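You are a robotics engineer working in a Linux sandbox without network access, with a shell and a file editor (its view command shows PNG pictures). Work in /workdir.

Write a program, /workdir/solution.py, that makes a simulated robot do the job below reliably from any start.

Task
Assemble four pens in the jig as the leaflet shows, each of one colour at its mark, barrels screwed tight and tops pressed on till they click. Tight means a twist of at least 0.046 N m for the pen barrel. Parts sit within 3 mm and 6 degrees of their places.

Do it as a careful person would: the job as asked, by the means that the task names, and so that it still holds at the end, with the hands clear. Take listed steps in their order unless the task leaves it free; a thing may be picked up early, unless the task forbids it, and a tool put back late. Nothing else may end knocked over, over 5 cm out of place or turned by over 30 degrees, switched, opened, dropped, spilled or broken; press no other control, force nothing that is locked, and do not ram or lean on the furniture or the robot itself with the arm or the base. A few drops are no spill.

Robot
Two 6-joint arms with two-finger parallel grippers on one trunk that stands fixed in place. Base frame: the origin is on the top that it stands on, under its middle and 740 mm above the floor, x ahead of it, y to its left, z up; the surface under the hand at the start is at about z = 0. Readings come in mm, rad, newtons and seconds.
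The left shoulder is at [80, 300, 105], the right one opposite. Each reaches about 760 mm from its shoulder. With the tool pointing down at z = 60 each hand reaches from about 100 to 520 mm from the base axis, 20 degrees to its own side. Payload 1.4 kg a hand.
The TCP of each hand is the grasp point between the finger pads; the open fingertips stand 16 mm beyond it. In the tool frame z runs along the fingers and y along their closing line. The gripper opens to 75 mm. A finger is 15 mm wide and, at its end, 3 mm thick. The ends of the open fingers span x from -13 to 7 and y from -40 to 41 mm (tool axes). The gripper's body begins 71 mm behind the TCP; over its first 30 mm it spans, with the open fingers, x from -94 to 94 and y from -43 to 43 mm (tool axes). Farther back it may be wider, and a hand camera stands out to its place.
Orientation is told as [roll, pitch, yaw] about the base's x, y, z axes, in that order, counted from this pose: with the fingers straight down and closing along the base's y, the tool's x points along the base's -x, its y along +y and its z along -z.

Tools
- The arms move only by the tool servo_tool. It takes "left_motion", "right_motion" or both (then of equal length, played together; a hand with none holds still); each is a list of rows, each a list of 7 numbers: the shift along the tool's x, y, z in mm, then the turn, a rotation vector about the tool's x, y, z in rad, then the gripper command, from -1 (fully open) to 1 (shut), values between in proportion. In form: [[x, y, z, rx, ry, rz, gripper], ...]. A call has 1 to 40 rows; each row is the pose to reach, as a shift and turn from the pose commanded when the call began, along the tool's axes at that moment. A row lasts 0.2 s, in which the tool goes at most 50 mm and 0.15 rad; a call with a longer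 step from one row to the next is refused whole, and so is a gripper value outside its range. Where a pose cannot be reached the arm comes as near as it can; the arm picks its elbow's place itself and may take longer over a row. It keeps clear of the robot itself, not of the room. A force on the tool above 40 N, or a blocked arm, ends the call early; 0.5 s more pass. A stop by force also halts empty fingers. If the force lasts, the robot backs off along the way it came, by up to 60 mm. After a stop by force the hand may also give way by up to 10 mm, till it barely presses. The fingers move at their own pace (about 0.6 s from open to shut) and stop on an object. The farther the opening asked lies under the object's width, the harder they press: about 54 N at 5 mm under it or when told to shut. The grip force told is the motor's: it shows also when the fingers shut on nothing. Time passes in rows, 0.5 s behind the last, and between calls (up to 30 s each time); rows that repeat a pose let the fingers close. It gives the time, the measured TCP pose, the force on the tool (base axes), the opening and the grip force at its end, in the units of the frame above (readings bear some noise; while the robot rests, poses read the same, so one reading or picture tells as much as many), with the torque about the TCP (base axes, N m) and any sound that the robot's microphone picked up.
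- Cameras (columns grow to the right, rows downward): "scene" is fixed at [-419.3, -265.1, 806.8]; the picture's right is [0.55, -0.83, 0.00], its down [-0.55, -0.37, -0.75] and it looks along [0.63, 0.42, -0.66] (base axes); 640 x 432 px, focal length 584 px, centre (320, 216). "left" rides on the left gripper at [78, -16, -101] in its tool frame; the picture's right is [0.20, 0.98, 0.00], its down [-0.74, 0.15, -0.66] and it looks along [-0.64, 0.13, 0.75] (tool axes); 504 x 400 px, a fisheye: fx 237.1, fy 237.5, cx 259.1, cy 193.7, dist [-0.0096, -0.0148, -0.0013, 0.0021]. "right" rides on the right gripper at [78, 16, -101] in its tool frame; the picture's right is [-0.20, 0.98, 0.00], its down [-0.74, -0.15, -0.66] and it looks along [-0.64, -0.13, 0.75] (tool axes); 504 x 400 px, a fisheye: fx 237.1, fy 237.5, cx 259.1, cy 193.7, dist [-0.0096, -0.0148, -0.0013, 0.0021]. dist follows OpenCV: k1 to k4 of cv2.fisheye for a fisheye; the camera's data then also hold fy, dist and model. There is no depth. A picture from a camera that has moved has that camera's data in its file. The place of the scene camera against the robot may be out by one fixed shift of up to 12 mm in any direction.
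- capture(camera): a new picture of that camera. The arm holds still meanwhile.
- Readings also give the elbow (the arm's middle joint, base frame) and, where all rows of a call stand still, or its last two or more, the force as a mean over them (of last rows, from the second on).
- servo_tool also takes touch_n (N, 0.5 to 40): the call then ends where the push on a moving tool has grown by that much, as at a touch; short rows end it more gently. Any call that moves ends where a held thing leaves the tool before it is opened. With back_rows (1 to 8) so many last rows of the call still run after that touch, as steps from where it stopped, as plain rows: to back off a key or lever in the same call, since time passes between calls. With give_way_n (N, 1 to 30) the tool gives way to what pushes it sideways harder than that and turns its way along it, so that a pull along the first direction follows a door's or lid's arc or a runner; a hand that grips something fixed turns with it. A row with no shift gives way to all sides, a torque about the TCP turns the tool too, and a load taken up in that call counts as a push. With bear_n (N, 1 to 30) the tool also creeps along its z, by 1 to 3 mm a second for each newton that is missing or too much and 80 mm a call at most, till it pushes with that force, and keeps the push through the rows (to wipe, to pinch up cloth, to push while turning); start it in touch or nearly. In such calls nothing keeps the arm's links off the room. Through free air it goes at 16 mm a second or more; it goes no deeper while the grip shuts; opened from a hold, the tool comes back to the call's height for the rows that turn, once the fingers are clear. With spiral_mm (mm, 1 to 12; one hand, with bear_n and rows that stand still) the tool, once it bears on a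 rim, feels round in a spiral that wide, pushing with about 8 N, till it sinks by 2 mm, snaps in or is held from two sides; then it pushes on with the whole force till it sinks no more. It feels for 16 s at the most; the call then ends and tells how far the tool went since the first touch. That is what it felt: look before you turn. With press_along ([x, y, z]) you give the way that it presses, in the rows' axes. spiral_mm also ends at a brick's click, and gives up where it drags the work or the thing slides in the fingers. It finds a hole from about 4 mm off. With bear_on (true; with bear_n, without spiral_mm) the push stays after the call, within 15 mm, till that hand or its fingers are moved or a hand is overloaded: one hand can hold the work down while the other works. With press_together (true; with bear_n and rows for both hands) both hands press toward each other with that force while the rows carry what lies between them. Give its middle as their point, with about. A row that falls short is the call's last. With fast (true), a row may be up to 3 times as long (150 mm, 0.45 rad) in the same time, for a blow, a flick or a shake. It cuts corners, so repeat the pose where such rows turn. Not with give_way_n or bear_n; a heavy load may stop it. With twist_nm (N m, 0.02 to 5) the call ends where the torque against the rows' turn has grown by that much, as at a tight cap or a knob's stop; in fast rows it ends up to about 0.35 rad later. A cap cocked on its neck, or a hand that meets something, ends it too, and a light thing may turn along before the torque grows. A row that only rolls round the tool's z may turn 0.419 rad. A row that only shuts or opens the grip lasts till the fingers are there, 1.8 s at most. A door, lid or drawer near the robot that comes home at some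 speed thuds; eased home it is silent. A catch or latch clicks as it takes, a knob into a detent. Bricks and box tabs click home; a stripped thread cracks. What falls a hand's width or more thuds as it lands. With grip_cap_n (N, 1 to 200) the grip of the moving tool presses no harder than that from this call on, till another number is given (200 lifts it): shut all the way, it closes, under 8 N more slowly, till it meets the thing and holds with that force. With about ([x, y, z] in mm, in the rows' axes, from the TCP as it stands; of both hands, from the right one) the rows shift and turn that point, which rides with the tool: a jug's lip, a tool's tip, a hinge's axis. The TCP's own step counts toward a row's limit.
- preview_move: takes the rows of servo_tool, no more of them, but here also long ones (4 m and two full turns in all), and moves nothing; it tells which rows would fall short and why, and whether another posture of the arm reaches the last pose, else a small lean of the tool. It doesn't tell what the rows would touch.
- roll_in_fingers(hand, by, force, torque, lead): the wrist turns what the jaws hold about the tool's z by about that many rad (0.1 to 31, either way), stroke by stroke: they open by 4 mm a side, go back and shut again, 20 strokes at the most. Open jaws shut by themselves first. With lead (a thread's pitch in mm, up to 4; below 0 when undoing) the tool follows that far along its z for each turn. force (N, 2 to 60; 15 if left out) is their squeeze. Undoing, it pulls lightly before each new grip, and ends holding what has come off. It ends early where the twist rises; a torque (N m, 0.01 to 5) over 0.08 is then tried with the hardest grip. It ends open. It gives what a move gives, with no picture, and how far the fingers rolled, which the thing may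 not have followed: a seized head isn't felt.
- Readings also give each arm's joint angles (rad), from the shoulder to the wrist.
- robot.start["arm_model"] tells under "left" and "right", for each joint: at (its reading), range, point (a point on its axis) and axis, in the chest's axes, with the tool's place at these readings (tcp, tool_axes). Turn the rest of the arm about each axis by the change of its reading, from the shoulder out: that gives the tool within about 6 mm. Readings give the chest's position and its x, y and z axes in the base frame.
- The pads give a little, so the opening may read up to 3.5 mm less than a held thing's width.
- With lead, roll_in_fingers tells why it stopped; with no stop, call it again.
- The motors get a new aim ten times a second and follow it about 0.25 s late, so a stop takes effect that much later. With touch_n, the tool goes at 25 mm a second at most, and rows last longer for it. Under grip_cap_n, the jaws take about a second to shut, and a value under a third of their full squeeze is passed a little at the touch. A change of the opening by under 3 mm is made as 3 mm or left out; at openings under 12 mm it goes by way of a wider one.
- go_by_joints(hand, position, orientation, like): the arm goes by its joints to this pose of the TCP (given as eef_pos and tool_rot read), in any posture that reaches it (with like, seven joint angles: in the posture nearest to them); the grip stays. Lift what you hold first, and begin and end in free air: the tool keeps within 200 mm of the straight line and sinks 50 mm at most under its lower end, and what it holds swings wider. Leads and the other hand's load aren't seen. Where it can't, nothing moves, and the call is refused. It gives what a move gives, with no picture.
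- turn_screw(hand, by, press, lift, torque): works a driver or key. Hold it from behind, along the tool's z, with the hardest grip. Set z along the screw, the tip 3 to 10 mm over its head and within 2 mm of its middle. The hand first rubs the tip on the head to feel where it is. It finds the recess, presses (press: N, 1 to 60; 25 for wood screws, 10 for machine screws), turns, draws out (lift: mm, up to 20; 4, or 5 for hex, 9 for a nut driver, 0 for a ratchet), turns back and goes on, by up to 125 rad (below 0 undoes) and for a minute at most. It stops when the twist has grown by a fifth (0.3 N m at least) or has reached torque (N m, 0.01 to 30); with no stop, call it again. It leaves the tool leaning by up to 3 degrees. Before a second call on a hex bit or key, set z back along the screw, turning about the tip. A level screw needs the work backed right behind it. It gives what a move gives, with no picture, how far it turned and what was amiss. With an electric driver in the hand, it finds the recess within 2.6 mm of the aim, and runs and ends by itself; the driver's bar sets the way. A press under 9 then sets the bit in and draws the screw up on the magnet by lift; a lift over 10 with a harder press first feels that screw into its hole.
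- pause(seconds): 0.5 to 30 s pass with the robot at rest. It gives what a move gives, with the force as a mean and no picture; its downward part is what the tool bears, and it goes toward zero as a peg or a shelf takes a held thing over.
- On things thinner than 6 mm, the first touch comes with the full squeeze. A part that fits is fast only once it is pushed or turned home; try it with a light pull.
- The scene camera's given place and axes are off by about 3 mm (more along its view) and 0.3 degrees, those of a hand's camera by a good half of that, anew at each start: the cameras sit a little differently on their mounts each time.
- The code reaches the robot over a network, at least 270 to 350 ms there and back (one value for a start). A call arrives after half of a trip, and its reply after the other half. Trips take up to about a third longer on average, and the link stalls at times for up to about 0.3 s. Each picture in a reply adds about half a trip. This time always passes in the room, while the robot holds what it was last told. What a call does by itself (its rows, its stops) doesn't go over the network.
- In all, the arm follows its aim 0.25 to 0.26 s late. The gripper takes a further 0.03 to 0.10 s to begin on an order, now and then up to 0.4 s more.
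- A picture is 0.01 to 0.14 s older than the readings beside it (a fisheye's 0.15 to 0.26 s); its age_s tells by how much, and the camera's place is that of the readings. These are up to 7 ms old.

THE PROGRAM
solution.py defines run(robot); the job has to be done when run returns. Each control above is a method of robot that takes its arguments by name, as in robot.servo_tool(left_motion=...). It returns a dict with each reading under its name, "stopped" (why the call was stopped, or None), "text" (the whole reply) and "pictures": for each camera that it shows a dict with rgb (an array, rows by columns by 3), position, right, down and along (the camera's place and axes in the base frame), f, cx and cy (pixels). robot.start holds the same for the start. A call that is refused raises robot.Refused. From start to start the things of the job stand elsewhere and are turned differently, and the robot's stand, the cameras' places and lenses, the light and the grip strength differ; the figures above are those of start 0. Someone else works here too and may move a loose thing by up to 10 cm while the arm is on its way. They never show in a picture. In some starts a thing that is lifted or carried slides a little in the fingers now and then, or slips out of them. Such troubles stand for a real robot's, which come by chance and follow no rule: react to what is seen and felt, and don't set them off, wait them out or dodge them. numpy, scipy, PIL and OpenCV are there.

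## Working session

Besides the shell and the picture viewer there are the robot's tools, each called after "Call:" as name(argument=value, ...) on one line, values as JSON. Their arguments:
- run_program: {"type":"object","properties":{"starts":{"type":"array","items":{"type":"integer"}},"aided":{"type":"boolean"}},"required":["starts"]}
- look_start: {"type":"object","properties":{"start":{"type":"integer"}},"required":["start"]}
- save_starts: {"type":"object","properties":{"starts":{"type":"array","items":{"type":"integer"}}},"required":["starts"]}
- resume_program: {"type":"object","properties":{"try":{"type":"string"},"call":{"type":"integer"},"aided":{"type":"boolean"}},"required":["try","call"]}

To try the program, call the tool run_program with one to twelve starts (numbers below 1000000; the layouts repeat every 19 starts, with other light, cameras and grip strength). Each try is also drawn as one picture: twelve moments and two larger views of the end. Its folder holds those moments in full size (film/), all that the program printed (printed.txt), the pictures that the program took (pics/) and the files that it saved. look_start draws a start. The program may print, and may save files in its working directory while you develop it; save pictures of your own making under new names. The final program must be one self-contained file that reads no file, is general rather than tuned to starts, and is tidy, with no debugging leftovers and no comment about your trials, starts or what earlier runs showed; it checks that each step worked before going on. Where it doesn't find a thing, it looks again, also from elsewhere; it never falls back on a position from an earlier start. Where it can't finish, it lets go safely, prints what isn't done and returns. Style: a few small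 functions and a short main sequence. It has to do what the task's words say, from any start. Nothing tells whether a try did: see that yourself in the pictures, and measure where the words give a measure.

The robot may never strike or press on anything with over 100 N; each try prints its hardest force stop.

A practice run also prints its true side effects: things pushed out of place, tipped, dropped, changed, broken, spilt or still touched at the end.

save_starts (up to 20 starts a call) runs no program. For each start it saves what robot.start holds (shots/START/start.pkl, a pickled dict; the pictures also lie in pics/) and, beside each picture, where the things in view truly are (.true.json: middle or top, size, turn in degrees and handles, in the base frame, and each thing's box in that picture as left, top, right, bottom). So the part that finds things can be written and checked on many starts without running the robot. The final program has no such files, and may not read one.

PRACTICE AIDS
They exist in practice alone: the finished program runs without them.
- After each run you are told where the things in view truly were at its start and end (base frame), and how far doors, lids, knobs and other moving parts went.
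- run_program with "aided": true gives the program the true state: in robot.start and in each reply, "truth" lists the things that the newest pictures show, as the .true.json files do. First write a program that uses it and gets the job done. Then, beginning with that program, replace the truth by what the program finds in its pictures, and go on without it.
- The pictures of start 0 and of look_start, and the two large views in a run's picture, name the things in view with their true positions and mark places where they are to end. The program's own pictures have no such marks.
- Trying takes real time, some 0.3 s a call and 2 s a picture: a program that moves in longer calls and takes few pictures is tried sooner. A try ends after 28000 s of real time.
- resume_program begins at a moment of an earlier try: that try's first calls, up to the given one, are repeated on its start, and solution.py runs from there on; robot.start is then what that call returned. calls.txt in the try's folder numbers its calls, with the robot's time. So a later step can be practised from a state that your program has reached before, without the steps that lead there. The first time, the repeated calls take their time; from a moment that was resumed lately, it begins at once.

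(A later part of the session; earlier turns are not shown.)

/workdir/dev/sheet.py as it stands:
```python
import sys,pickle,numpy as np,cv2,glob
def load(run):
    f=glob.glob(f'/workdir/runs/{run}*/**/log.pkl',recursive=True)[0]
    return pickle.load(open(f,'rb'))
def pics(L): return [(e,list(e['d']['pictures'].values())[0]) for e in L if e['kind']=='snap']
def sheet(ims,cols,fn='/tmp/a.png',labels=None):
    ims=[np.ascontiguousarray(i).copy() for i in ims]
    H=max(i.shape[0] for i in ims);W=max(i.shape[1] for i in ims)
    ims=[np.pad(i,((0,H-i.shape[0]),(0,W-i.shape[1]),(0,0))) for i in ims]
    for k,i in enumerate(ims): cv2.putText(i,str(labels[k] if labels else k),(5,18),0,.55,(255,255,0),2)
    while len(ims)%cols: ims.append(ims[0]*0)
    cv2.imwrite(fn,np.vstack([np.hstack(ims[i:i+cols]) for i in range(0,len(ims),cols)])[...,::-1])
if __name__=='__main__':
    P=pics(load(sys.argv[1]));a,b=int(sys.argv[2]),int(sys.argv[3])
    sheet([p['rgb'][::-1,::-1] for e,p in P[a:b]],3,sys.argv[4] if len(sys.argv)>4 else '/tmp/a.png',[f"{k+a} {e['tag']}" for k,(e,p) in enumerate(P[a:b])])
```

```bash
mkdir -p /workdir/dev/src; cd /workdir/dev/src; cat > 1_geometry.py <<'E'
"""Assembles four click pens in their jig: grips, refills, barrels, tops.

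The arms' readings are too loose for these parts, so every picture is matched
against a model of the bench, which tells where the hands and parts truly are.
Lengths are in mm; poses are 4 x 4 matrices in the base frame.
"""
import itertools

import cv2
import numpy as np
from scipy.linalg import expm
from scipy.ndimage import map_coordinates
from scipy.spatial import ConvexHull
from scipy.spatial.transform import Rotation

COLOURS = ("blue", "red", "green", "black")
X, Y, Z = np.eye(3)
FINGERS_DOWN = np.diag([-1.0, 1.0, -1.0, 1.0])
inv, norm = np.linalg.inv, np.linalg.norm


class Trouble(Exception):
    """A step that did not work."""


# ---------------------------------------------------------------- geometry

def frame(position=(0, 0, 0), turn=(0, 0, 0)):
    pose = np.eye(4)
    pose[:3, :3] = cv2.Rodrigues(np.array(turn, float))[0]
    pose[:3, 3] = position
    return pose


def frame_of(position, axes):
    return frame(position, Rotation.from_matrix(np.transpose(axes)).as_rotvec())


def turn_of(pose):
    return Rotation.from_matrix(pose[:3, :3]).as_rotvec()


def apply(pose, points):
    return np.asarray(points, float) @ pose[:3, :3].T + pose[:3, 3]


def wrap(angle, period=2 * np.pi):
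    return (angle + period / 2) % period - period / 2


def bearing(vector):
    return np.arctan2(vector[1], vector[0])


def hinge(axis, point):
    """The twist that turns about a line."""
    return np.r_[axis, np.cross(point, axis)]


def slide(axis):
    return np.r_[0, 0, 0, axis]


def motion(twist):
    a, b, c, x, y, z = twist
    return expm(np.array([[0, -c, b, x], [c, 0, -a, y], [-b, a, 0, z], [0, 0, 0, 0]]))


def attitude(heading, tilt):
    """Fingers down, leaning out by tilt toward the compass direction heading."""
    return frame(turn=Z * heading) @ frame(turn=-Y * tilt) @ FINGERS_DOWN


# ---------------------------------------------------------------- shapes

class Solid:
    """A convex piece of a body. The outline of a dark one is measured in pictures."""

    def __init__(self, points, dark=False):
        self.points, self.dark = np.array(points, float), dark
        self.planes = np.unique(ConvexHull(self.points).equations.round(4), axis=0)


def rod(radius, low, high, dark=False, sides=20, at=(0, 0), top_radius=None):
    angles = np.arange(sides) * 2 * np.pi / sides
    ring = np.c_[np.cos(angles), np.sin(angles)]
    return Solid([[*(at + r * point), z] for r, z in ((radius, low), (top_radius or radius, high))
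                  for point in ring], dark)


def block(xs, ys, zs, dark=False):
    return Solid(list(itertools.product(xs, ys, zs)), dark)


def hand_shape(opening):
    sections = [(15.5, 6.2, -5.8, 0.0, 0.0, 2.8, 2.2), (-11.2, 6.3, -29.4, 0.8, 0.9, 7.5, 5.0),
                (-52.0, 6.4, -66.5, 3.3, 3.6, 24.4, 15.0)]
    rings = [[[near, a, z], [far, b, z], [near, c, z], [far, d, z]]
             for z, near, far, a, b, c, d in sections]
    fingers = [Solid((np.array(lower + upper) + Y * opening / 2) * (1, side, 1), dark=True)
               for side in (1, -1) for lower, upper in zip(rings, rings[1:])]
    return fingers + [block((-94, 12), (-64, 64), (-100, -50)), rod(36, -190, -100, sides=8)]


SHAPES = {
    "grip": [rod(7.09, 10, 49, True, sides=6), rod(4.7, 49, 60)],
    "refill": [rod(2.6, 53.7, 98, True), rod(2.0, 0, 53.7, sides=8)],
    "barrel": [rod(6.37, 0, 70, True)],
    "top": [rod(6.35, 30, 44, True), rod(3.3, 44, 54, sides=8), rod(3.5, 0, 30, sides=8),
            block((-1.5, 1.5), (-10, -6), (5, 40))],
    "mark": [block((-19, 19), (-6.63, 6.63), (0, 0.02), True)],
}
FIXTURES = {
    "grip": [block((-100, 100), (-25, 25), (0, 28))],
    "refill": [block((-100, 100), (-25, 25), (0, 28))],
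    "barrel": [block((-100, 100), (-16, 16), (0, 30))],
    "top": [block((-100, 100), (-6, 6), (0, 45))],
    "mark": [rod(16, 4, 34, at=(56 * k - 84, 28.8)) for k in range(4)]
    + [rod(3.85, 4, 5, True, at=(x, 41.5)) for x in (-55.8, 55.8)],
}
# Each kind stands in a row of four: pitch, height of the feet, height of the colour in view.
ROWS = {"grip": (50, 3, 40), "refill": (50, 3, 79), "barrel": (50, 3, 51),
        "top": (50, 15, 52), "mark": (56, 4.6, 4.6)}


class Body:
    def __init__(self, kind, colour, solids, pose):
        self.kind, self.colour, self.solids, self.pose = kind, colour, solids, pose

    def __str__(self):
        return f"{self.colour} {self.kind}"

    def point(self, height):
        return apply(self.pose, Z * height)


class Freedom:
    """Ways in which some bodies and cameras may be off together; each twist is one sigma long."""

    def __init__(self, members, twists):
        self.members, self.twists = members, np.transpose(twists)
        self.amount = np.zeros(len(twists))

    def move(self, step):
        self.amount += step
        shift = motion(self.twists @ step)
        for member in self.members:
            member.pose = shift @ member.pose


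def play_of(members, pose, shifts, turns):
    """Freedom to shift along and turn about the axes of a pose."""
    axes, origin = pose[:3, :3].T, pose[:3, 3]
    return Freedom(members, [slide(a) * s for a, s in zip(axes, shifts) if s]
                   + [hinge(a, origin) * s for a, s in zip(axes, turns) if s])


E
cat > 2_vision.py <<'E'
# ---------------------------------------------------------------- pictures

def colour_labels(rgb):
    """Each pixel's index in COLOURS, or -1."""
    image = cv2.GaussianBlur(rgb.astype(np.float32), (0, 0), 0.8) + 4
    grey = image.mean(2)
    image /= np.median(image[grey > np.percentile(grey, 65)], axis=0)
    r, g, b = image.transpose(2, 0, 1)
    labels = np.full(grey.shape, -1)
    labels[image.max(2) < 0.42] = 3
    labels[(b > 1.35 * g) & (b > 1.5 * r) & (b > 0.15)] = 0
    labels[(r > 1.7 * g) & (r > 1.6 * b) & (r > 0.2)] = 1
    labels[(g > 1.35 * r) & (g > 1.2 * b) & (g > 0.12)] = 2
    return labels


def silhouette(points, eye, spacing):
    """Points along the outline of a convex solid as seen from eye, and their directions."""
    rays = points - eye
    ahead = rays.mean(0) / norm(rays.mean(0))
    across = np.cross(ahead, (0.3, 0.5, 0.81))
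    flat = np.c_[rays @ across, rays @ np.cross(ahead, across)] / (rays @ ahead)[:, None]
    corners = points[cv2.convexHull((1000 * flat).astype(np.float32), returnPoints=False).ravel()]
    sides = np.roll(corners, -1, axis=0) - corners
    lengths = norm(sides, axis=1)
    ends = np.r_[0, np.cumsum(lengths)]
    marks = np.arange(spacing / 2, ends[-1], spacing)
    side = np.searchsorted(ends, marks) - 1
    directions = sides[side] / lengths[side, None]
    return corners[side] + directions * (marks - ends[side])[:, None], directions


class View:
    """A fisheye picture, with the pose of its camera and the hand that carries it."""

    def __init__(self, picture, pose, hand):
        self.picture, self.pose, self.hand = picture, pose, hand
        self.focal = np.array([picture["f"], picture["fy"]])
        self.centre = np.array([picture["cx"], picture["cy"]])
        self.lens = np.r_[picture["dist"][::-1], 1]
        self.ink = cv2.GaussianBlur(picture["rgb"].astype(np.float32), (0, 0), 0.6).min(2)
        self.labels = colour_labels(picture["rgb"])

    def project(self, points):
        local = apply(inv(self.pose), points)
        radius = norm(local[..., :2], axis=-1, keepdims=True) + 1e-9
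        angle = np.arctan2(radius, local[..., 2:])
        bent = angle * np.polyval(self.lens, np.minimum(angle, 1.5) ** 2)
        return local[..., :2] / radius * bent * self.focal + self.centre

    def drop(self, pixels, height):
        """Where the rays through these pixels cross a level plane."""
        flat = (pixels - self.centre) / self.focal
        angle = bent = norm(flat, axis=-1, keepdims=True) + 1e-9
        for _ in range(8):
            angle = bent / np.polyval(self.lens, angle ** 2)
        rays = np.c_[flat / bent * np.sin(angle), np.cos(angle)] @ self.pose[:3, :3].T
        return self.pose[:3, 3] + rays * (height - self.pose[2, 3]) / rays[:, 2:]

    def inside(self, pixels, margin=6):
        size = np.array(self.ink.shape[::-1])
        return (((pixels > margin) & (pixels < size - 1 - margin)).all(-1)
                & (norm(pixels - self.centre, axis=-1) < 246 - margin))

    def label(self, pixels):
        return map_coordinates(self.labels, pixels.T[::-1], order=0, mode="nearest")

    def visible(self, points, owners, bodies, margin=0.8):
        """Which points lie in the picture with no solid but their own in front of them."""
        clear = self.inside(self.project(points))
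        for body in dict.fromkeys([*bodies, self.hand]):
            eye, ends = apply(inv(body.pose), self.pose[:3, 3]), apply(inv(body.pose), points)
            for solid in body.solids:
                outside = solid.planes[:, :3] @ eye + solid.planes[:, 3] - margin
                slope = (ends - eye) @ solid.planes[:, :3].T + 1e-9
                cross = -outside / slope
                enter = np.where(slope < 0, cross, 0).max(1, initial=0)
                leave = np.where(slope > 0, cross, 1).min(1, initial=1)
                clear &= (enter >= leave) | (owners == hash((body, solid)))
        return clear

    def features(self, targets, bodies, outline):
        """Visible points of the targets' dark solids, on their outlines or inside them."""
        found = []
        for k, body in enumerate(targets):
            for solid in (s for s in body.solids if s.dark):
                corners = apply(body.pose, solid.points)
                points, directions = silhouette(corners, self.pose[:3, 3], 1.5 if outline else 8)
                if not outline:
                    points = 0.5 * points + 0.5 * corners.mean(0)
                found += [(p, d, k, hash((body, solid))) for p, d in zip(points, directions)]
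        points, directions, index, owners = map(np.array, zip(*found))
        keep = self.visible(points, owners, bodies)
        return points[keep], directions[keep], index[keep]

    def edges(self, targets, bodies, reach):
        """Looks across the expected outlines for the step from a part to what is behind it."""
        points, directions, index = self.features(targets, bodies, outline=True)
        pixels = self.project(points)
        along = self.project(points + 0.01 * directions) - pixels
        along /= norm(along, axis=1, keepdims=True) + 1e-12
        outward = along[:, ::-1] * (1, -1)
        offsets = np.arange(-reach - 1.5, reach + 1.6, 0.5)
        line = pixels[:, None] + outward[:, None] * offsets[:, None]
        ink = np.mean([map_coordinates(self.ink, (line + k * along[:, None]).T[::-1], order=1).T
                       for k in (-1, 0, 1)], axis=0)
        rise = ink[:, 4:] - ink[:, :-4]
        peak = np.argmax(rise[:, 1:-1], axis=1) + 1
        a, b, c = (rise[np.arange(len(rise)), peak + k] for k in (-1, 0, 1))
        offset = offsets[2:-2][peak] + 0.25 * (a - c) / np.minimum(a - 2 * b + c, -1e-6)
        pixels = pixels + outward * np.clip(offset, -reach, reach)[:, None]
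        colours = np.array([COLOURS.index(body.colour) for body in targets])[index]
        good = ((b > 10) & (b >= a) & (b >= c) & (self.label(pixels - 1.5 * outward) == colours)
                & (self.label(pixels + 2.5 * outward) == -1))
        local = np.array([inv(body.pose) for body in targets])[index]
        local = np.einsum("nij,nj->ni", local, np.c_[points, np.ones(len(points))])
        return index[good], local[good], pixels[good], outward[good]

    def sensitivity(self, points, index, targets, freedoms):
        """Pixel shift of each point for one sigma of each freedom."""
        pixels = self.project(points)
        slope = np.stack([self.project(points + 0.01 * a) - pixels for a in (X, Y, Z)], -1) / 0.01
        wrench = np.concatenate([np.cross(points[:, None], slope), slope], -1)
        signs = [np.array([(t in f.members) - (self in f.members) for t in targets]) for f in freedoms]
        return np.concatenate([wrench @ f.twists * sign[index, None, None]
                               for f, sign in zip(freedoms, signs)], -1)

    def distances(self):
        """For each colour, how far each pixel lies from its patches; below zero within them."""
        def spread(mask):
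            return cv2.distanceTransform(mask.astype(np.uint8), cv2.DIST_L2, 5)
        return np.array([np.minimum(spread(self.labels != k), 10) - np.minimum(spread(self.labels == k), 2)
                         for k in range(4)])


def advance(freedoms, step):
    for freedom in freedoms:
        freedom.move(step[:len(freedom.amount)])
        step = step[len(freedom.amount):]


def align(views, targets, bodies, freedom):
    """Rough fit: searches one freedom at random till the targets lie on patches of their colours."""
    colours = np.array([COLOURS.index(body.colour) for body in targets])
    marks = []
    for view in views:
        points, _, index = view.features(targets, bodies, outline=False)
        marks.append((view.project(points), view.sensitivity(points, index, targets, [freedom]),
                      colours[index], view.distances()))
    random = np.random.default_rng(0)
    best = np.zeros((1, len(freedom.amount)))
    for spread in 1.3 * 0.6 ** np.arange(6):
        trials = best[random.integers(len(best), size=800)]
        trials = np.r_[best, trials + spread * random.normal(size=trials.shape)]
        cost = 2 * (trials ** 2).sum(1)
        for pixels, slopes, colour, distances in marks:
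            column, row = np.moveaxis(pixels[..., None] + slopes @ trials.T, 1, 0)
            layer = np.broadcast_to(colour[:, None], row.shape)
            cost += map_coordinates(distances, [layer, row, column], order=1, mode="nearest").sum(0)
        best = trials[np.argsort(cost)[:12]]
    freedom.move(best[0])


def fit(views, targets, bodies, freedoms, reaches=(5, 3, 2)):
    """Fine fit: moves the freedoms till the outlines lie on the pictures' edges.

    Returns how many edge points bear out each target."""
    for reach in reaches:
        edges = [view.edges(targets, bodies, reach) for view in views]
        for _ in range(4):
            poses = np.array([body.pose for body in targets])
            slopes, misses = [], []
            for view, (index, local, pixels, outward) in zip(views, edges):
                points = np.einsum("nij,nj->ni", poses[index], local)[:, :3]
                slope = view.sensitivity(points, index, targets, freedoms)
                slopes.append(np.einsum("ni,nik->nk", outward, slope))
                misses.append(((pixels - view.project(points)) * outward).sum(1))
            slopes, misses = np.vstack(slopes), np.concatenate(misses)
            slopes = np.c_[slopes, np.full(len(misses), 0.2)]  # blur widens or narrows all outlines
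            weighted = slopes.T * 2 / (1 + (4 * misses / reach) ** 2)
            amounts = np.concatenate([f.amount for f in freedoms] + [[0]])
            advance(freedoms, np.linalg.solve(weighted @ slopes + np.eye(len(amounts)),
                                              weighted @ misses - amounts))
    index = np.concatenate([e[0] for e in edges])
    return dict(zip(targets, np.bincount(index[abs(misses) < 0.8], minlength=len(targets))))


def cover(views, body, bodies):
    """The share of a body's visible points that show its colour, and their number."""
    hits = [view.label(view.project(view.features([body], bodies, outline=False)[0])) for view in views]
    hits = np.concatenate(hits) == COLOURS.index(body.colour)
    return hits.sum() / max(len(hits), 1), len(hits)


E
cat > 3_arm.py <<'E'
# ---------------------------------------------------------------- arms

FRICTION = np.array([12, 20, -25, 18, 11, -13]) / 1000  # how far each joint trails its command, rad
OPEN = 75


class Arm:
    """One arm. Its true joint angles are its readings plus an offset that the pictures tell."""

    def __init__(self, robot, side):
        self.robot, self.side = robot, side
        model = robot.start["arm_model"][side]
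        chest = frame_of(robot.start["chest position"], robot.start["chest axes"])
        self.used = [k for k, axis in enumerate(model["axis"]) if any(axis)]
        axes = np.array(model["axis"])[self.used] @ chest[:3, :3].T
        self.axes = axes / norm(axes, axis=1, keepdims=True)
        self.pivots = apply(chest, model["point"])[self.used]
        self.rest = np.array(model["at"])[self.used]
        self.limits = np.array(model["range"])[self.used].T
        self.rest_pose = chest @ frame_of(model["tcp"], model["tool_axes"])
        self.offset, self.doubt = np.zeros(6), 0.04
        self.opening, self.held, self.hold = OPEN, None, None
        self.read(robot.start)
        self.command, self.aim = self.forward(self.joints)[0], self.joints
        self.nominal_mount = inv(self.command) @ self.camera_pose(robot.start["pictures"][side])
        self.mount = self.nominal_mount

    def forward(self, joints):
        """The tool's pose, and each joint's twist."""
        pose, twists = np.eye(4), []
        for axis, pivot, angle in zip(self.axes, self.pivots, joints - self.rest):
            twists.append(hinge(pose[:3, :3] @ axis, apply(pose, pivot)))
            pose = pose @ frame(pivot, axis * angle) @ frame(-pivot)
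        return pose @ self.rest_pose, np.array(twists)

    def inverse(self, pose, joints=None):
        if joints is None:
            joints = self.rest - np.eye(6)[0] * bearing(pose[:3, 3] - self.pivots[0])
        for _ in range(40):
            now, twists = self.forward(joints)
            turn = turn_of(pose @ inv(now))
            error = np.r_[turn, pose[:3, 3] - now[:3, 3] - np.cross(turn, now[:3, 3])]
            step = np.linalg.lstsq(twists.T, error, rcond=None)[0]
            joints = joints + step / max(1, abs(step).max() / 0.4)
            if abs(step).max() < 1e-4:
                return joints
        return joints + np.inf

    def margin(self, pose):
        """How far the joints stay from their limits at a true pose."""
        joints = self.inverse(pose) - self.offset
        return min((joints - self.limits[0]).min(), (self.limits[1] - joints).min())

    @staticmethod
    def camera_pose(picture):
        return frame_of(picture["position"], [picture[k] for k in ("right", "down", "along")])

    def read(self, reply):
        self.reply = reply
        turn = Rotation.from_euler("xyz", reply[self.side + "_tool_rot"]).as_rotvec()
        self.joints = self.inverse(frame(reply[self.side + "_eef_pos"], turn) @ FINGERS_DOWN,
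                                   np.array(reply[self.side + "_joint angles"])[self.used])
        self.width = reply[self.side + "_grip_width"]

    @property
    def pose(self):
        return self.forward(self.joints + self.offset)[0]

    def view(self):
        picture = self.robot.capture(camera=self.side)["pictures"][self.side]
        self.joints = self.inverse(self.camera_pose(picture) @ inv(self.nominal_mount), self.joints)
        view = View(picture, self.pose @ self.mount, Body("hand", "black", hand_shape(self.width), self.pose))
        view.arm, view.joints = self, self.joints
        return view

    def looseness(self, view):
        """The freedom of a view, and of what its hand holds, through the joints' offsets."""
        twists = self.forward(view.joints + self.offset)[1]
        return Freedom([view, view.hand] + [self.held] * bool(self.held), twists * self.doubt)

    def learn(self, view):
        self.offset = self.inverse(view.hand.pose, view.joints + self.offset) - view.joints

    def calibrate(self, views):
        """Finds the camera's place on the hand from the outline of the open fingers."""
        hand = Body("hand", "black", hand_shape(OPEN), np.eye(4))
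        seen = [View(view.picture, self.mount, hand) for view in views]
        fit(seen, [hand], [], [play_of(seen, self.mount, [2] * 3, [0.002] * 3)], (10, 7, 4, 3, 2))
        self.mount = seen[0].pose
        for view in views:
            view.pose = view.hand.pose @ self.mount

    def play(self, path, **options):
        """Runs through joint commands, one a row."""
        for first in range(0, len(path), 40):
            poses = [self.forward(joints)[0] for joints in path[first:first + 40]]
            steps = [inv(self.command) @ pose for pose in poses]
            rows = [np.r_[s[:3, 3], turn_of(s), 1 - 2 * self.opening / OPEN].tolist() for s in steps]
            self.read(self.robot.servo_tool(**{self.side + "_motion": rows}, **options))
            self.command, self.aim = poses[-1], path[first:first + 40][-1]
            if self.reply["stopped"]:
                self.resync()
                return False
        return True

    def resync(self):
        self.command, self.aim = self.forward(self.joints)[0], self.joints

    def line(self, pose, pace=30):
        """Joint commands along the straight line to a true pose."""
        joints = self.aim + self.offset
        start = self.forward(joints)[0]
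        step = inv(start) @ pose
        count = int(max(norm(step[:3, 3]) / pace, norm(turn_of(step)) / 0.1)) + 1
        path = []
        for share in np.arange(1, count + 1) / count:
            joints = self.inverse(start @ frame(step[:3, 3] * share, turn_of(step) * share), joints)
            path.append(joints - self.offset)
        return path

    def arc(self, pose):
        """Joint commands that go evenly to a true pose; they stay within the joints' limits."""
        goal = self.inverse(pose) - self.offset
        twists = self.forward(self.aim)[1]
        sweep = abs(goal - self.aim)
        reach = norm(twists[:, 3:] + np.cross(twists[:, :3], self.command[:3, 3]), axis=1)
        count = int(max(sweep @ reach / 36, norm(sweep) / 0.075)) + 1
        return list(np.linspace(self.aim, goal, count + 1)[1:])

    def move(self, path):
        if not self.play(path + path[-1:]):
            raise Trouble(f"the {self.side} arm was stopped: {self.reply['stopped']}")

    def settle(self, path, swings=18):
        """Follows a path and ends in a dying shake, which works the joints' friction off."""
        sizes = np.linspace(1.4, 0.6, swings) * (-1) ** np.arange(swings)
        self.move(path + [path[-1] + FRICTION * size for size in np.repeat(sizes, 2)] + path[-1:])
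        self.command = self.forward(self.aim + 0.6 * (self.joints - self.aim))[0]

    def grip(self, opening, force=200):
        self.opening = opening
        self.play([self.aim] * 7, grip_cap_n=force)


E
cat > 4_bench.py <<'E'
# ---------------------------------------------------------------- finding things

def patches(view, colour):
    """Middles and areas of a colour's patches."""
    _, _, stats, middles = cv2.connectedComponentsWithStats((view.labels == colour).astype(np.uint8))
    keep = 1 + np.flatnonzero(stats[1:, cv2.CC_STAT_AREA] >= 20)
    return middles[keep], stats[keep, cv2.CC_STAT_AREA]


def make_row(kind, pose, colours):
    """A rack or the jig, followed by the four things in it."""
    pitch, foot, _ = ROWS[kind]
    return [Body("fixture", "black", FIXTURES[kind], pose)] + [
        Body(kind, colour, SHAPES[kind], pose @ frame((pitch * (k - 1.5), 0, foot)))
        for k, colour in enumerate(colours)]


def row_guesses(view, kind):
    """Rows that a blue, a red and a green patch at the right spacing may belong to."""
    pitch, _, height = ROWS[kind]
    spots = [view.drop(patches(view, k)[0], height)[:, :2] @ (1, 1j) for k in range(3)]
    for trio in itertools.product(*[s[(abs(s) < 650) & (s.real > 50)] for s in spots]):
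        trio = np.array(trio)
        for slots in itertools.permutations(range(4), 3):
            places = pitch * (np.array(slots) - 1.5)
            spread = places - places.mean()
            direction = spread @ trio / (spread @ spread)
            middle = trio.mean() - direction * places.mean()
            forward = -direction.imag if kind == "mark" else direction.real
            if forward > 0 and abs(abs(direction) - 1) < 0.2 and abs(middle + direction * places - trio).max() < 6:
                colours = [COLOURS[slots.index(k)] if k in slots else "black" for k in range(4)]
                yield make_row(kind, frame((middle.real, middle.imag, 0), Z * np.angle(direction)), colours)


def likeness(view, row):
    """How well a row, moved within the camera's doubt, matches the picture: 0 to 1."""
    freedom = play_of(row, row[0].pose, (3, 3, 10), (0.03, 0.05, 0.03))
    align([view], row[1:], row, freedom)
    support = fit([view], row[1:], row, [freedom], (4, 2))
    index = view.features(row[1:], row, outline=True)[2]
    shares = [support[body] / max((index == k).sum(), 15) for k, body in enumerate(row[1:])]
    centre = row[0].pose[:3, 3]
    level = frame(centre - (centre - view.pose[:3, 3]) * centre[2] / (centre[2] - view.pose[2, 3]),
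                  Z * bearing(row[0].pose[:, 0])) @ inv(row[0].pose)
    for body in row:
        body.pose = level @ body.pose
    return np.mean(shares) * (min(shares) > 0.1)


def find_rows(views):
    """The best match for each kind of row, as (likeness, row)."""
    found = {}
    for view, kind in itertools.product(views, ROWS):
        for row in row_guesses(view, kind):
            score = likeness(view, row)
            if score > found.get(kind, (0.3,))[0]:
                found[kind] = score, row
    return found


E
cat > ../build.py <<'E'
import sys,glob
src=''.join(open(f).read() for f in sorted(glob.glob('/workdir/dev/src/*.py')))
open('/workdir/dev/core.py','w').write(src)
extra=''.join('\n\n'+open('/workdir/dev/'+f).read() for f in sys.argv[1:])
open('/workdir/solution.py','w').write(src.rstrip('\n')+'\n'+extra)
E
cd ..; python3 build.py; cat > dbg.py <<'E'
from core import *
import pickle,time,glob
from sheet import sheet
np.set_printoptions(suppress=True,linewidth=200,precision=2)
class Fake:
    def __init__(s,start): s.start=start
def overlay(v,bodies,s=3,hand=True,targets=None):
    im=cv2.resize((255*(v.picture['rgb']/255.)**.75).astype('uint8'),None,fx=s,fy=s,interpolation=cv2.INTER_CUBIC)
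    B=list(dict.fromkeys(list(bodies)+[v.hand]*hand))
    for b in B:
        for so in b.solids:
            V=apply(b.pose,so.points)
            P,_=silhouette(V,v.pose[:3,3],1.0)
            ok=v.visible(P,np.full(len(P),hash((b,so))),bodies,0.)
            for p in (v.project(P[ok])+.5)*s-.5: cv2.circle(im,(int(round(p[0])),int(round(p[1]))),0,(255,255,0) if so.dark else (0,255,255),-1)
    return im[::-1,::-1]
def viewof(arm,pic):
    arm.robot.capture=lambda camera:{'pictures':{camera:pic}}
    return arm.view()
E
cat > t1.py <<'E'
from dbg import *
import sheet as S
st=pickle.load(open('../shots/0/start.pkl','rb'));r=Fake(st)
A={h:Arm(r,h) for h in('left','right')}
P=S.pics(S.load('003'));ims=[]
for h,ks in (('left',(2,3,1)),('right',(14,19,18))):
    a=A[h];V=[]
    for k in ks:
        a.joints=a.rest;V.append(viewof(a,P[k][1]))
    t=time.time();a.calibrate(V);print(h,(a.mount-a.nominal_mount)[:3,3],time.time()-t)
    for v in V:
        B=[]
        for kind in ROWS:
            t=time.time()
            G=[(likeness(v,row),row) for row in row_guesses(v,kind)]
            for s,row in sorted(G,key=lambda g:-g[0])[:3]: print('  ',kind,round(s,2),row[0].pose[:3,3],np.degrees(bearing(row[0].pose[:,0])).round(),[b.colour for b in row[1:]],len(G),round(time.time()-t,1))
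        for s,row in find_rows([v]).values(): B+=row
        ims.append(overlay(v,B,2));print()
sheet([ims[0],ims[3]],2)
E
python3 t1.py
```

```text
left [-0.38 -0.86  0.12] 0.12883281707763672
   grip 0.88 [268.06 208.64   0.  ] -0.0 ['red', 'black', 'blue', 'green'] 7 0.2
   grip 0.81 [270.44 207.86  -0.  ] 0.0 ['red', 'black', 'blue', 'green'] 7 0.2
   grip 0.67 [191.85  57.35   0.  ] -90.0 ['blue', 'red', 'green', 'black'] 7 0.2
   refill 0.0 [268.59 267.63  -0.  ] 0.0 ['green', 'blue', 'black', 'red'] 3 0.1
   refill 0.0 [296.49 -88.41   0.  ] 3.0 ['red', 'green', 'blue', 'black'] 3 0.1
   refill 0.0 [248.96 -92.61   0.  ] 3.0 ['black', 'red', 'green', 'blue'] 3 0.1
   barrel 0.54 [263.74 209.97   0.  ] -0.0 ['red', 'black', 'blue', 'green'] 7 0.3
   barrel 0.53 [262.17 210.6   -0.  ] -0.0 ['red', 'black', 'blue', 'green'] 7 0.3
   barrel 0.34 [290.52 275.07   0.  ] -1.0 ['green', 'blue', 'black', 'red'] 7 0.3
   top 0.57 [266.77 209.47  -0.  ] -0.0 ['red', 'black', 'blue', 'green'] 7 0.2
   top 0.51 [187.76  66.58  -0.  ] -90.0 ['blue', 'red', 'green', 'black'] 7 0.2
   top 0.0 [187.44 111.62  -0.  ] -90.0 ['black', 'blue', 'red', 'green'] 7 0.2
   mark 0.86 [192.56  21.42   0.  ] -90.0 ['blue', 'red', 'green', 'black'] 7 0.3
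   mark 0.0 [192.32  77.43  -0.  ] -90.0 ['black', 'blue', 'red', 'green'] 7 0.3
   mark 0.0 [316.21 277.84  -0.  ] -1.0 ['green', 'blue', 'black', 'red'] 7 0.3

   grip 0.7 [272.54 215.24   0.  ] 1.0 ['red', 'black', 'blue', 'green'] 5 0.2
   grip 0.57 [194.88  51.27   0.  ] 91.0 ['black', 'green', 'red', 'blue'] 5 0.2
   grip 0.52 [ 277.68 -221.47    0.  ] 3.0 ['blue', 'green', 'red', 'black'] 5 0.2
   refill 0.77 [274.95 277.02   0.  ] 0.0 ['green', 'blue', 'black', 'red'] 1 0.1
   barrel 0.44 [265.29 211.79  -0.  ] 1.0 ['red', 'black', 'blue', 'green'] 6 0.3
   barrel 0.41 [195.6   58.74   0.  ] 90.0 ['black', 'green', 'red', 'blue'] 6 0.3
   barrel 0.19 [ 267.39 -184.25    0.  ] 2.0 ['blue', 'green', 'red', 'black'] 6 0.3
   top 0.72 [265.99 212.27   0.  ] 1.0 ['red', 'black', 'blue', 'green'] 6 0.2
   top 0.68 [ 267.84 -195.39    0.  ] -2.0 ['blue', 'green', 'red', 'black'] 6 0.2
   top 0.26 [188.21  60.79   0.  ] 91.0 ['black', 'green', 'red', 'blue'] 6 0.2
   mark 0.83 [195.86  31.01   0.  ] -90.0 ['blue', 'red', 'green', 'black'] 5 0.2
   mark 0.0 [195.83  86.36  -0.  ] -90.0 ['black', 'blue', 'red', 'green'] 5 0.2
   mark 0.0 [290.03 222.07  -0.  ] -179.0 ['green', 'blue', 'black', 'red'] 5 0.2


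right [ 4.81  2.4  -2.82] 0.12265682220458984
   grip 0.81 [188.67 -19.2    0.  ] -88.0 ['blue', 'red', 'green', 'black'] 6 0.2
   grip 0.7 [ 279.71 -229.58    0.  ] 2.0 ['blue', 'green', 'red', 'black'] 6 0.2
   grip 0.0 [ 230.62 -231.98   -0.  ] 3.0 ['black', 'blue', 'green', 'red'] 6 0.2
   refill 0.0 [ 258.36 -228.03    0.  ] 2.0 ['blue', 'green', 'red', 'black'] 4 0.2
   refill 0.0 [ 216.77 -228.42   -0.  ] 2.0 ['black', 'blue', 'green', 'red'] 4 0.2
   refill 0.0 [ 303.26 -167.81    0.  ] 5.0 ['red', 'green', 'blue', 'black'] 4 0.2
   barrel 0.65 [ 273.55 -159.34    0.  ] 2.0 ['black', 'red', 'green', 'blue'] 6 0.2
   barrel 0.36 [ 276.69 -229.26    0.  ] 2.0 ['blue', 'green', 'red', 'black'] 6 0.2
   barrel 0.0 [ 225.85 -230.91    0.  ] 2.0 ['black', 'blue', 'green', 'red'] 6 0.2
   top 0.87 [ 274.4  -229.31    0.  ] 2.0 ['blue', 'green', 'red', 'black'] 6 0.2
   top 0.62 [ 278.1  -157.11   -0.  ] 2.0 ['black', 'red', 'green', 'blue'] 6 0.2
   top 0.59 [183.73 -30.04   0.  ] -88.0 ['blue', 'red', 'green', 'black'] 6 0.2
   mark 0.79 [187.8   21.09   0.  ] -88.0 ['blue', 'red', 'green', 'black'] 6 0.2
   mark 0.22 [ 301.35 -232.05   -0.  ] -178.0 ['black', 'red', 'green', 'blue'] 6 0.2
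   mark 0.0 [ 245.17 -234.47    0.  ] -178.0 ['red', 'green', 'blue', 'black'] 6 0.2

   grip 0.0 [197.8   -9.34   0.  ] -89.0 ['blue', 'red', 'green', 'black'] 4 0.1
   grip 0.0 [194.33  41.72  -0.  ] -88.0 ['black', 'blue', 'red', 'green'] 4 0.1
   grip 0.0 [ 353.29 -165.68    0.  ] 4.0 ['red', 'green', 'blue', 'black'] 4 0.1
   refill 0.0 [ 316.16 -152.58   -0.  ] -0.0 ['red', 'green', 'blue', 'black'] 2 0.1
   refill 0.0 [ 259.5  -152.79    0.  ] 3.0 ['black', 'red', 'green', 'blue'] 2 0.1
   barrel 0.34 [ 356.35 -166.29    0.  ] 3.0 ['red', 'green', 'blue', 'black'] 4 0.1
   barrel 0.0 [198.65 -12.58   0.  ] -88.0 ['blue', 'red', 'green', 'black'] 4 0.1
   barrel 0.0 [196.18  35.94  -0.  ] -88.0 ['black', 'blue', 'red', 'green'] 4 0.1
   top 0.0 [190.33 -16.84  -0.  ] -88.0 ['blue', 'red', 'green', 'black'] 4 0.1
   top 0.0 [188.31  28.63  -0.  ] -88.0 ['black', 'blue', 'red', 'green'] 4 0.1
   top 0.0 [ 344.89 -162.74    0.  ] 2.0 ['red', 'green', 'blue', 'black'] 4 0.1
   mark 0.95 [197.9   13.63  -0.  ] -88.0 ['blue', 'red', 'green', 'black'] 4 0.1
   mark 0.0 [195.53  69.07  -0.  ] -88.0 ['black', 'blue', 'red', 'green'] 4 0.1
   mark 0.0 [ 322.28 -177.36    0.  ] -176.0 ['blue', 'green', 'red', 'black'] 4 0.1

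   grip 0.79 [ 281.7  -229.81    0.  ] 2.0 ['blue', 'green', 'red', 'black'] 6 0.2
   grip 0.73 [ 284.53 -152.77    0.  ] 2.0 ['black', 'red', 'green', 'blue'] 6 0.2
   grip 0.0 [ 231.87 -231.36    0.  ] 2.0 ['black', 'blue', 'green', 'red'] 6 0.2
   refill 0.0 [ 259.09 -236.4    -0.  ] 3.0 ['blue', 'green', 'red', 'black'] 2 0.1
   refill 0.0 [ 214.08 -237.37    0.  ] 3.0 ['black', 'blue', 'green', 'red'] 2 0.1
   barrel 0.94 [ 273.29 -161.98   -0.  ] 2.0 ['black', 'red', 'green', 'blue'] 6 0.2
   barrel 0.39 [ 276.97 -230.25    0.  ] 2.0 ['blue', 'green', 'red', 'black'] 6 0.2
   barrel 0.0 [ 228.04 -232.11    0.  ] 2.0 ['black', 'blue', 'green', 'red'] 6 0.2
   top 0.93 [ 273.71 -231.23   -0.  ] 2.0 ['blue', 'green', 'red', 'black'] 6 0.2
   top 0.9 [ 278.57 -158.2    -0.  ] 2.0 ['black', 'red', 'green', 'blue'] 6 0.2
   top 0.0 [ 225.46 -233.03    0.  ] 2.0 ['black', 'blue', 'green', 'red'] 6 0.2
   mark 0.7 [188.89  14.21  -0.  ] -88.0 ['blue', 'red', 'green', 'black'] 6 0.2
   mark 0.0 [ 252.37 -226.03    0.  ] -178.0 ['red', 'green', 'blue', 'black'] 6 0.2
   mark 0.0 [ 331.65 -222.08   -0.  ] -177.0 ['black', 'red', 'green', 'blue'] 6 0.2
```

```bash
cd /workdir/dev; cat > t2.py <<'E'
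from dbg import *
import sheet as S
st=pickle.load(open('../shots/0/start.pkl','rb'));r=Fake(st)
A={h:Arm(r,h) for h in('left','right')}
P=S.pics(S.load('003'));ims=[]
pal=np.array([[0,0,255],[255,0,0],[0,200,0],[0,0,0],[200,200,200]],'uint8')
for h,ks in (('left',(2,3,1)),('right',(14,19,18))):
    a=A[h];V=[]
    for k in ks:
        a.joints=a.rest;V.append(viewof(a,P[k][1]))
    a.calibrate(V)
    ims+=[overlay(V[0],[],2),cv2.resize(pal[V[0].labels][::-1,::-1],None,fx=2,fy=2,interpolation=0)]
sheet(ims,2)
E
python3 t2.py
```

```text
(no output)
```

View /tmp/a.png

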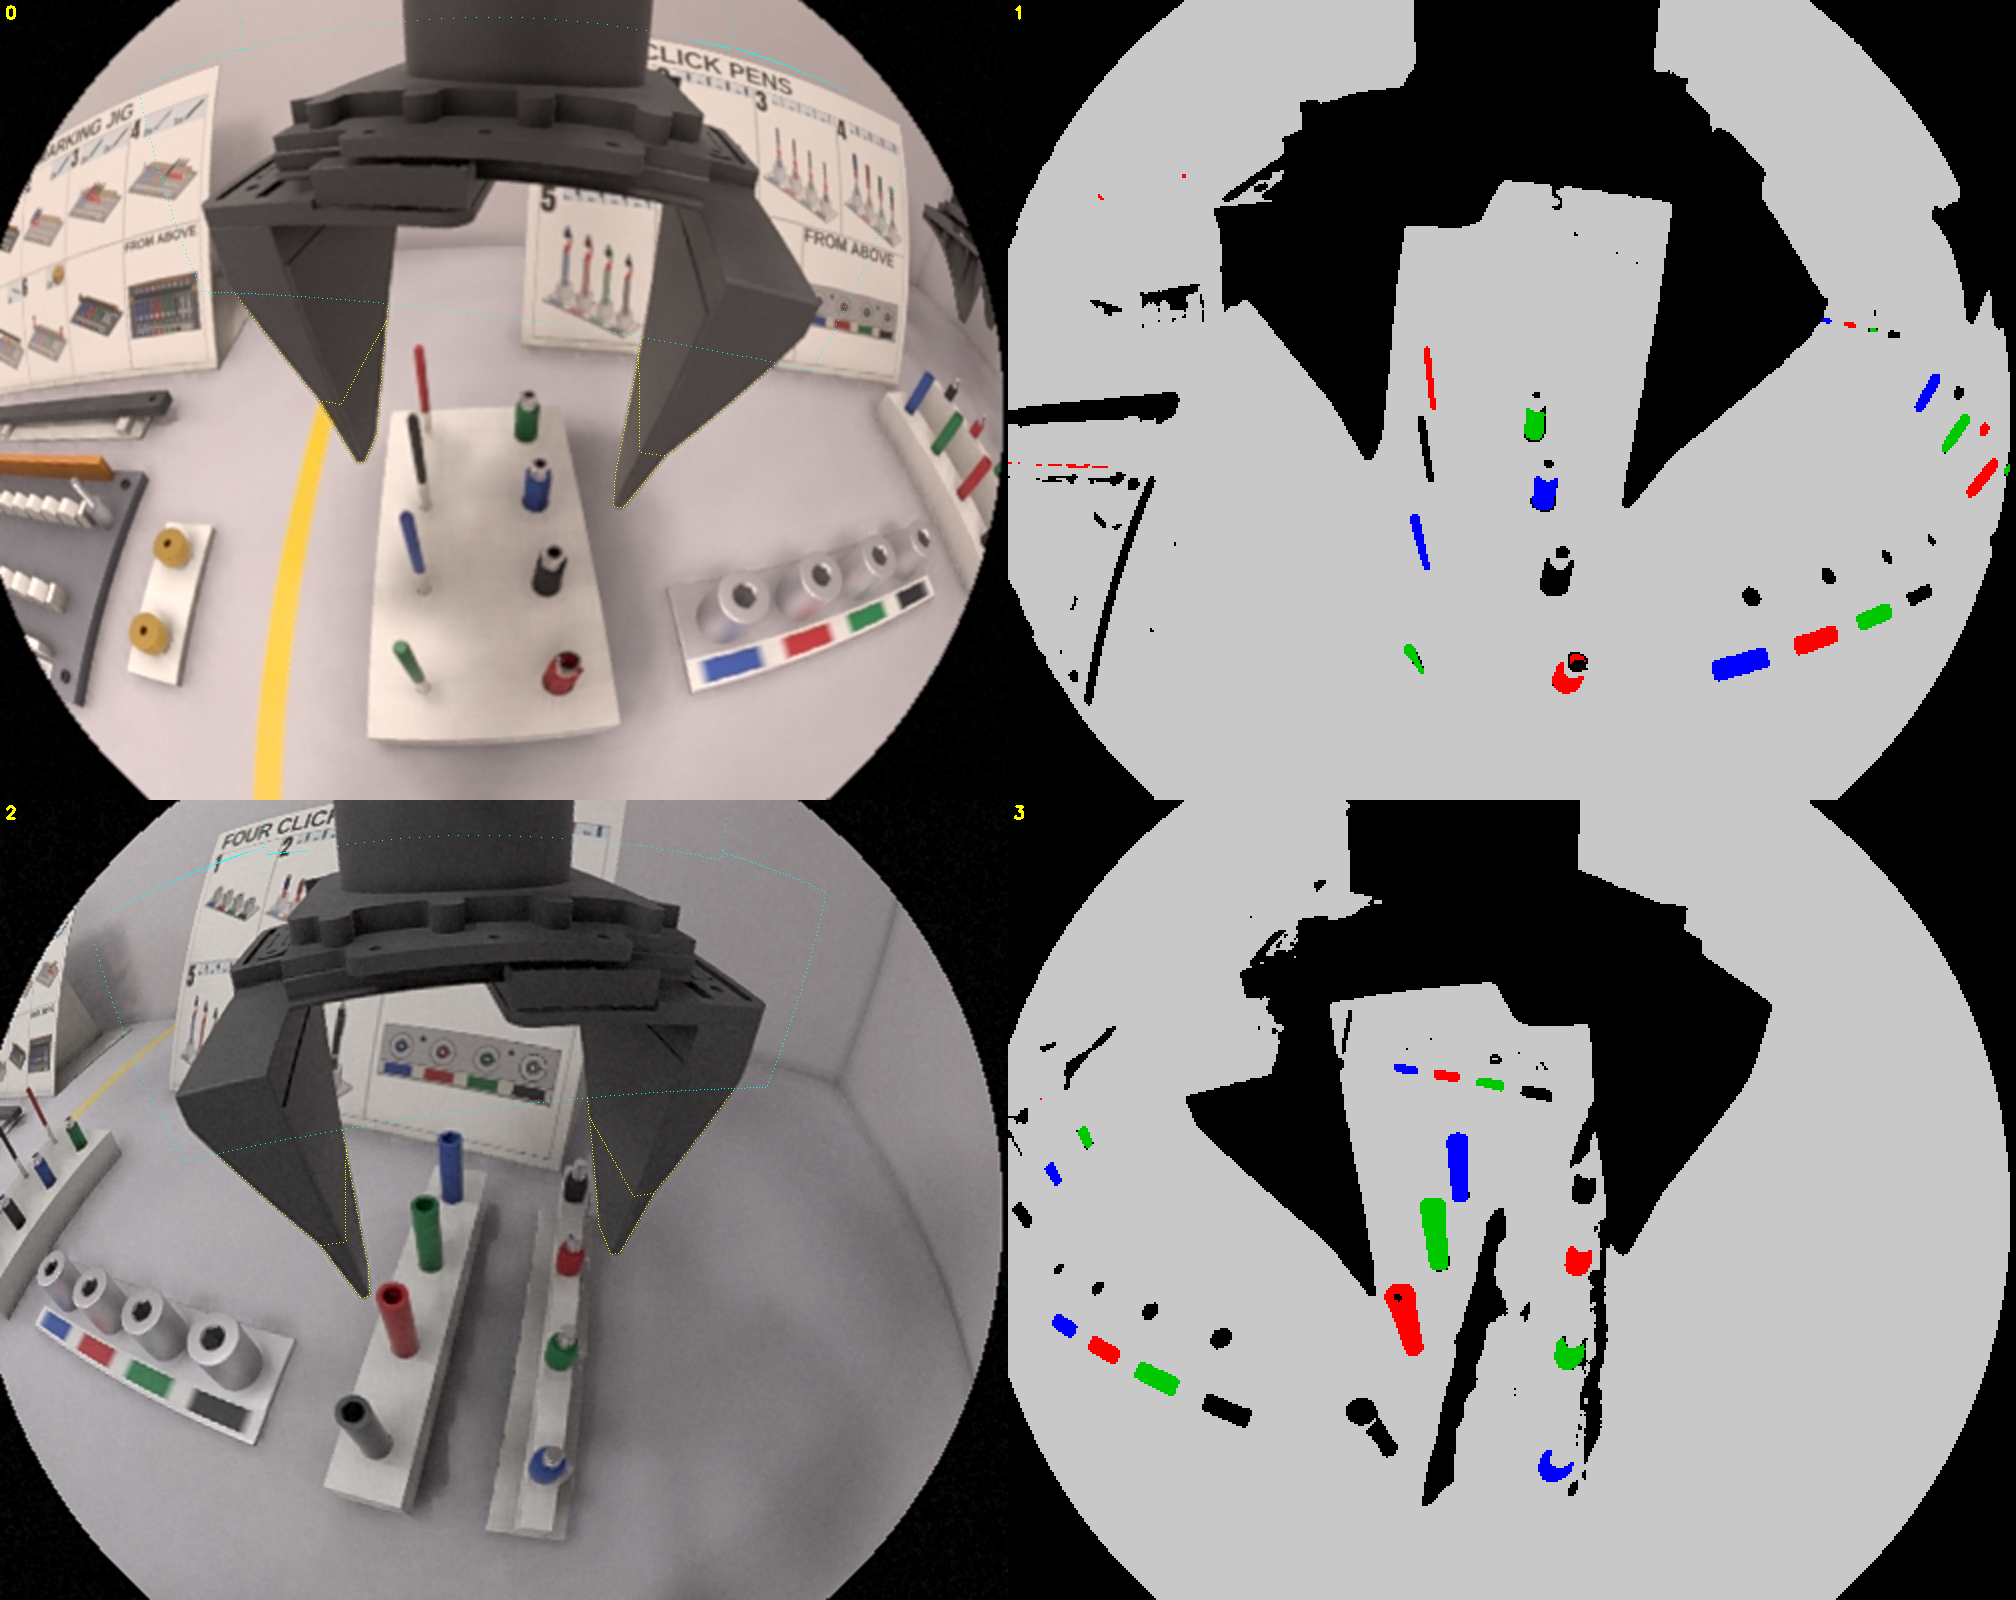

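```bash
cd /workdir/dev/src; python3 - <<'E'
import re
def sub(f,a,b):
    s=open(f).read();assert a in s,(f,a);open(f,'w').write(s.replace(a,b))
sub('1_geometry.py','''    return fingers + [block((-94, 12), (-64, 64), (-100, -50)), rod(36, -190, -100, sides=8)]''',
'''    roots = [block((-66, 7), side * (opening / 2 + np.array([2, 25])), (-66, -52)) for side in (1, -1)]
    return fingers + roots + [block((-94, 5), (-50, 50), (-100, -62)), rod(36, -190, -100, sides=8)]''')
sub('2_vision.py','''def colour_labels(rgb):
    """Each pixel's index in COLOURS, or -1."""''','''def colour_labels(rgb, strict=1.0):
    """Each pixel's index in COLOURS, or -1. Less strict, it takes pale and shiny ones too."""''')
sub('2_vision.py','''    labels[image.max(2) < 0.42] = 3
    labels[(b > 1.35 * g) & (b > 1.5 * r) & (b > 0.15)] = 0
    labels[(r > 1.7 * g) & (r > 1.6 * b) & (r > 0.2)] = 1
    labels[(g > 1.35 * r) & (g > 1.2 * b) & (g > 0.12)] = 2
''','''    labels[image.max(2) < 0.42 ** strict] = 3
    labels[(b > 1.35 ** strict * g) & (b > 1.5 ** strict * r) & (b > 0.15)] = 0
    labels[(r > 1.7 ** strict * g) & (r > 1.6 ** strict * b) & (r > 0.2)] = 1
    labels[(g > 1.35 ** strict * r) & (g > 1.2 ** strict * b) & (g > 0.12)] = 2
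''')
sub('2_vision.py','''        self.labels = colour_labels(picture["rgb"])
''','''        self.labels, self.tints = colour_labels(picture["rgb"]), colour_labels(picture["rgb"], 0.55)
''')
sub('2_vision.py','''    def label(self, pixels):
        return map_coordinates(self.labels, pixels.T[::-1], order=0, mode="nearest")

''','')
sub('2_vision.py','''def silhouette(''','''def lookup(labels, pixels):
    return map_coordinates(labels, pixels.T[::-1], order=0, mode="nearest")


def silhouette(''')
sub('2_vision.py','''(self.label(pixels - 1.5 * outward) == colours)
                & (self.label(pixels + 2.5 * outward) == -1))''','''(lookup(self.tints, pixels - 1.5 * outward) == colours)
                & (lookup(self.labels, pixels + 2.5 * outward) == -1))''')
sub('2_vision.py','view.label(view.project(','lookup(view.tints, view.project(')
sub('4_bench.py','''    index = view.features(row[1:], row, outline=True)[2]
    shares = [support[body] / max((index == k).sum(), 15) for k, body in enumerate(row[1:])]
''','''    points, _, index = view.features(row[1:], row, outline=True)
    shares = []
    for k, body in enumerate(row[1:]):
        pixels = view.project(points[index == k]).astype(np.float32)
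        if len(pixels) < 15:
            return 0
        shares.append(support[body] / len(pixels))
        if body.colour != "black":
            middles, areas = patches(view, COLOURS.index(body.colour))
            ratio = areas[np.argmin(norm(middles - pixels.mean(0), axis=1))] / cv2.contourArea(cv2.convexHull(pixels))
            shares[-1] *= min(ratio, 1 / ratio)
''')
sub('4_bench.py','''    found = {}
    for view, kind in itertools.product(views, ROWS):
        for row in row_guesses(view, kind):
            score = likeness(view, row)
            if score > found.get(kind, (0.3,))[0]:
                found[kind] = score, row
    return found
''','''    guesses = [(likeness(view, row), row) for view, kind in itertools.product(views, ROWS)
               for row in row_guesses(view, kind)]
    found = {}
    for score, row in sorted(guesses, key=lambda guess: -guess[0]):
        apart = all(abs(apply(inv(other[0].pose), row[0].pose[:3, 3]) / (120, 32, 1))[:2].max() > 1
                    for other in found.values())
        if score > 0.4 and apart:
            found.setdefault(row[1].kind, row)
    return found
''')
sub('4_bench.py','as (likeness, row).','each with its rack or jig first.')
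E
cd ..; python3 build.py; sed -i 's/for s,row in find_rows(\[v\]).values()/for row in find_rows([v]).values()/; s/\[:3\]: print/[:2]:\n                if s>0: print/' t1.py; python3 t1.py
```

```text
left [-0.4  -0.91  0.15] 0.17359113693237305
   grip 0.87 [269.55 208.09   0.  ] -0.0 ['red', 'black', 'blue', 'green'] 7 0.2
   grip 0.87 [270.74 207.71  -0.  ] 0.0 ['red', 'black', 'blue', 'green'] 7 0.2
   refill 0.67 [267.91 267.5    0.  ] 0.0 ['green', 'blue', 'black', 'red'] 3 0.1
   barrel 0.44 [263.51 210.     0.  ] -0.0 ['red', 'black', 'blue', 'green'] 7 0.3
   barrel 0.43 [262.37 210.49  -0.  ] -0.0 ['red', 'black', 'blue', 'green'] 7 0.3
   top 0.52 [265.59 209.67  -0.  ] -1.0 ['red', 'black', 'blue', 'green'] 7 0.2
   top 0.52 [266.86 209.36   0.  ] -0.0 ['red', 'black', 'blue', 'green'] 7 0.2
   mark 0.86 [192.72  21.42   0.  ] -90.0 ['blue', 'red', 'green', 'black'] 7 0.2

   grip 0.69 [273.29 215.35  -0.  ] 1.0 ['red', 'black', 'blue', 'green'] 5 0.2
   grip 0.43 [194.98  51.28  -0.  ] -89.0 ['blue', 'red', 'green', 'black'] 5 0.2
   refill 0.62 [274.84 276.98  -0.  ] 0.0 ['green', 'blue', 'black', 'red'] 1 0.1
   barrel 0.35 [265.79 211.65  -0.  ] 1.0 ['red', 'black', 'blue', 'green'] 6 0.3
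   barrel 0.27 [195.45  57.8    0.  ] -90.0 ['blue', 'red', 'green', 'black'] 6 0.3
   top 0.7 [ 267.83 -195.44    0.  ] -2.0 ['blue', 'green', 'red', 'black'] 6 0.2
   top 0.54 [268.87 212.42  -0.  ] 1.0 ['red', 'black', 'blue', 'green'] 6 0.2
   mark 0.84 [195.92  30.98  -0.  ] -90.0 ['blue', 'red', 'green', 'black'] 5 0.2
   mark 0.65 [195.87  86.3    0.  ] -90.0 ['black', 'blue', 'red', 'green'] 5 0.2


right [ 4.82  2.31 -2.79] 0.1775679588317871
   grip 0.67 [188.68 -18.72  -0.  ] -88.0 ['blue', 'red', 'green', 'black'] 6 0.2
   grip 0.61 [ 280.   -229.34    0.  ] 2.0 ['blue', 'green', 'red', 'black'] 6 0.2
   refill 0.21 [ 261.13 -169.18    0.  ] 4.0 ['black', 'red', 'green', 'blue'] 4 0.2
   barrel 0.92 [ 272.99 -159.48   -0.  ] 2.0 ['black', 'red', 'green', 'blue'] 6 0.2
   barrel 0.21 [ 276.87 -229.2    -0.  ] 2.0 ['blue', 'green', 'red', 'black'] 6 0.2
   top 0.82 [ 274.63 -229.16    0.  ] 2.0 ['blue', 'green', 'red', 'black'] 6 0.2
   top 0.42 [ 276.84 -157.43   -0.  ] 2.0 ['black', 'red', 'green', 'blue'] 6 0.2
   mark 0.85 [187.69  21.2   -0.  ] -88.0 ['blue', 'red', 'green', 'black'] 6 0.2

   barrel 0.29 [ 356.05 -166.02    0.  ] 2.0 ['red', 'green', 'blue', 'black'] 4 0.2
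   mark 0.91 [197.82  13.65  -0.  ] -88.0 ['blue', 'red', 'green', 'black'] 4 0.2

   grip 0.64 [ 281.47 -229.78    0.  ] 2.0 ['blue', 'green', 'red', 'black'] 6 0.2
   grip 0.57 [ 284.54 -152.56   -0.  ] 2.0 ['black', 'red', 'green', 'blue'] 6 0.2
   barrel 0.68 [ 275.62 -160.22   -0.  ] 2.0 ['black', 'red', 'green', 'blue'] 6 0.2
   barrel 0.19 [ 276.81 -230.37    0.  ] 2.0 ['blue', 'green', 'red', 'black'] 6 0.2
   top 0.84 [ 273.78 -231.15   -0.  ] 2.0 ['blue', 'green', 'red', 'black'] 6 0.2
   top 0.42 [ 278.56 -158.19   -0.  ] 2.0 ['black', 'red', 'green', 'blue'] 6 0.2
```

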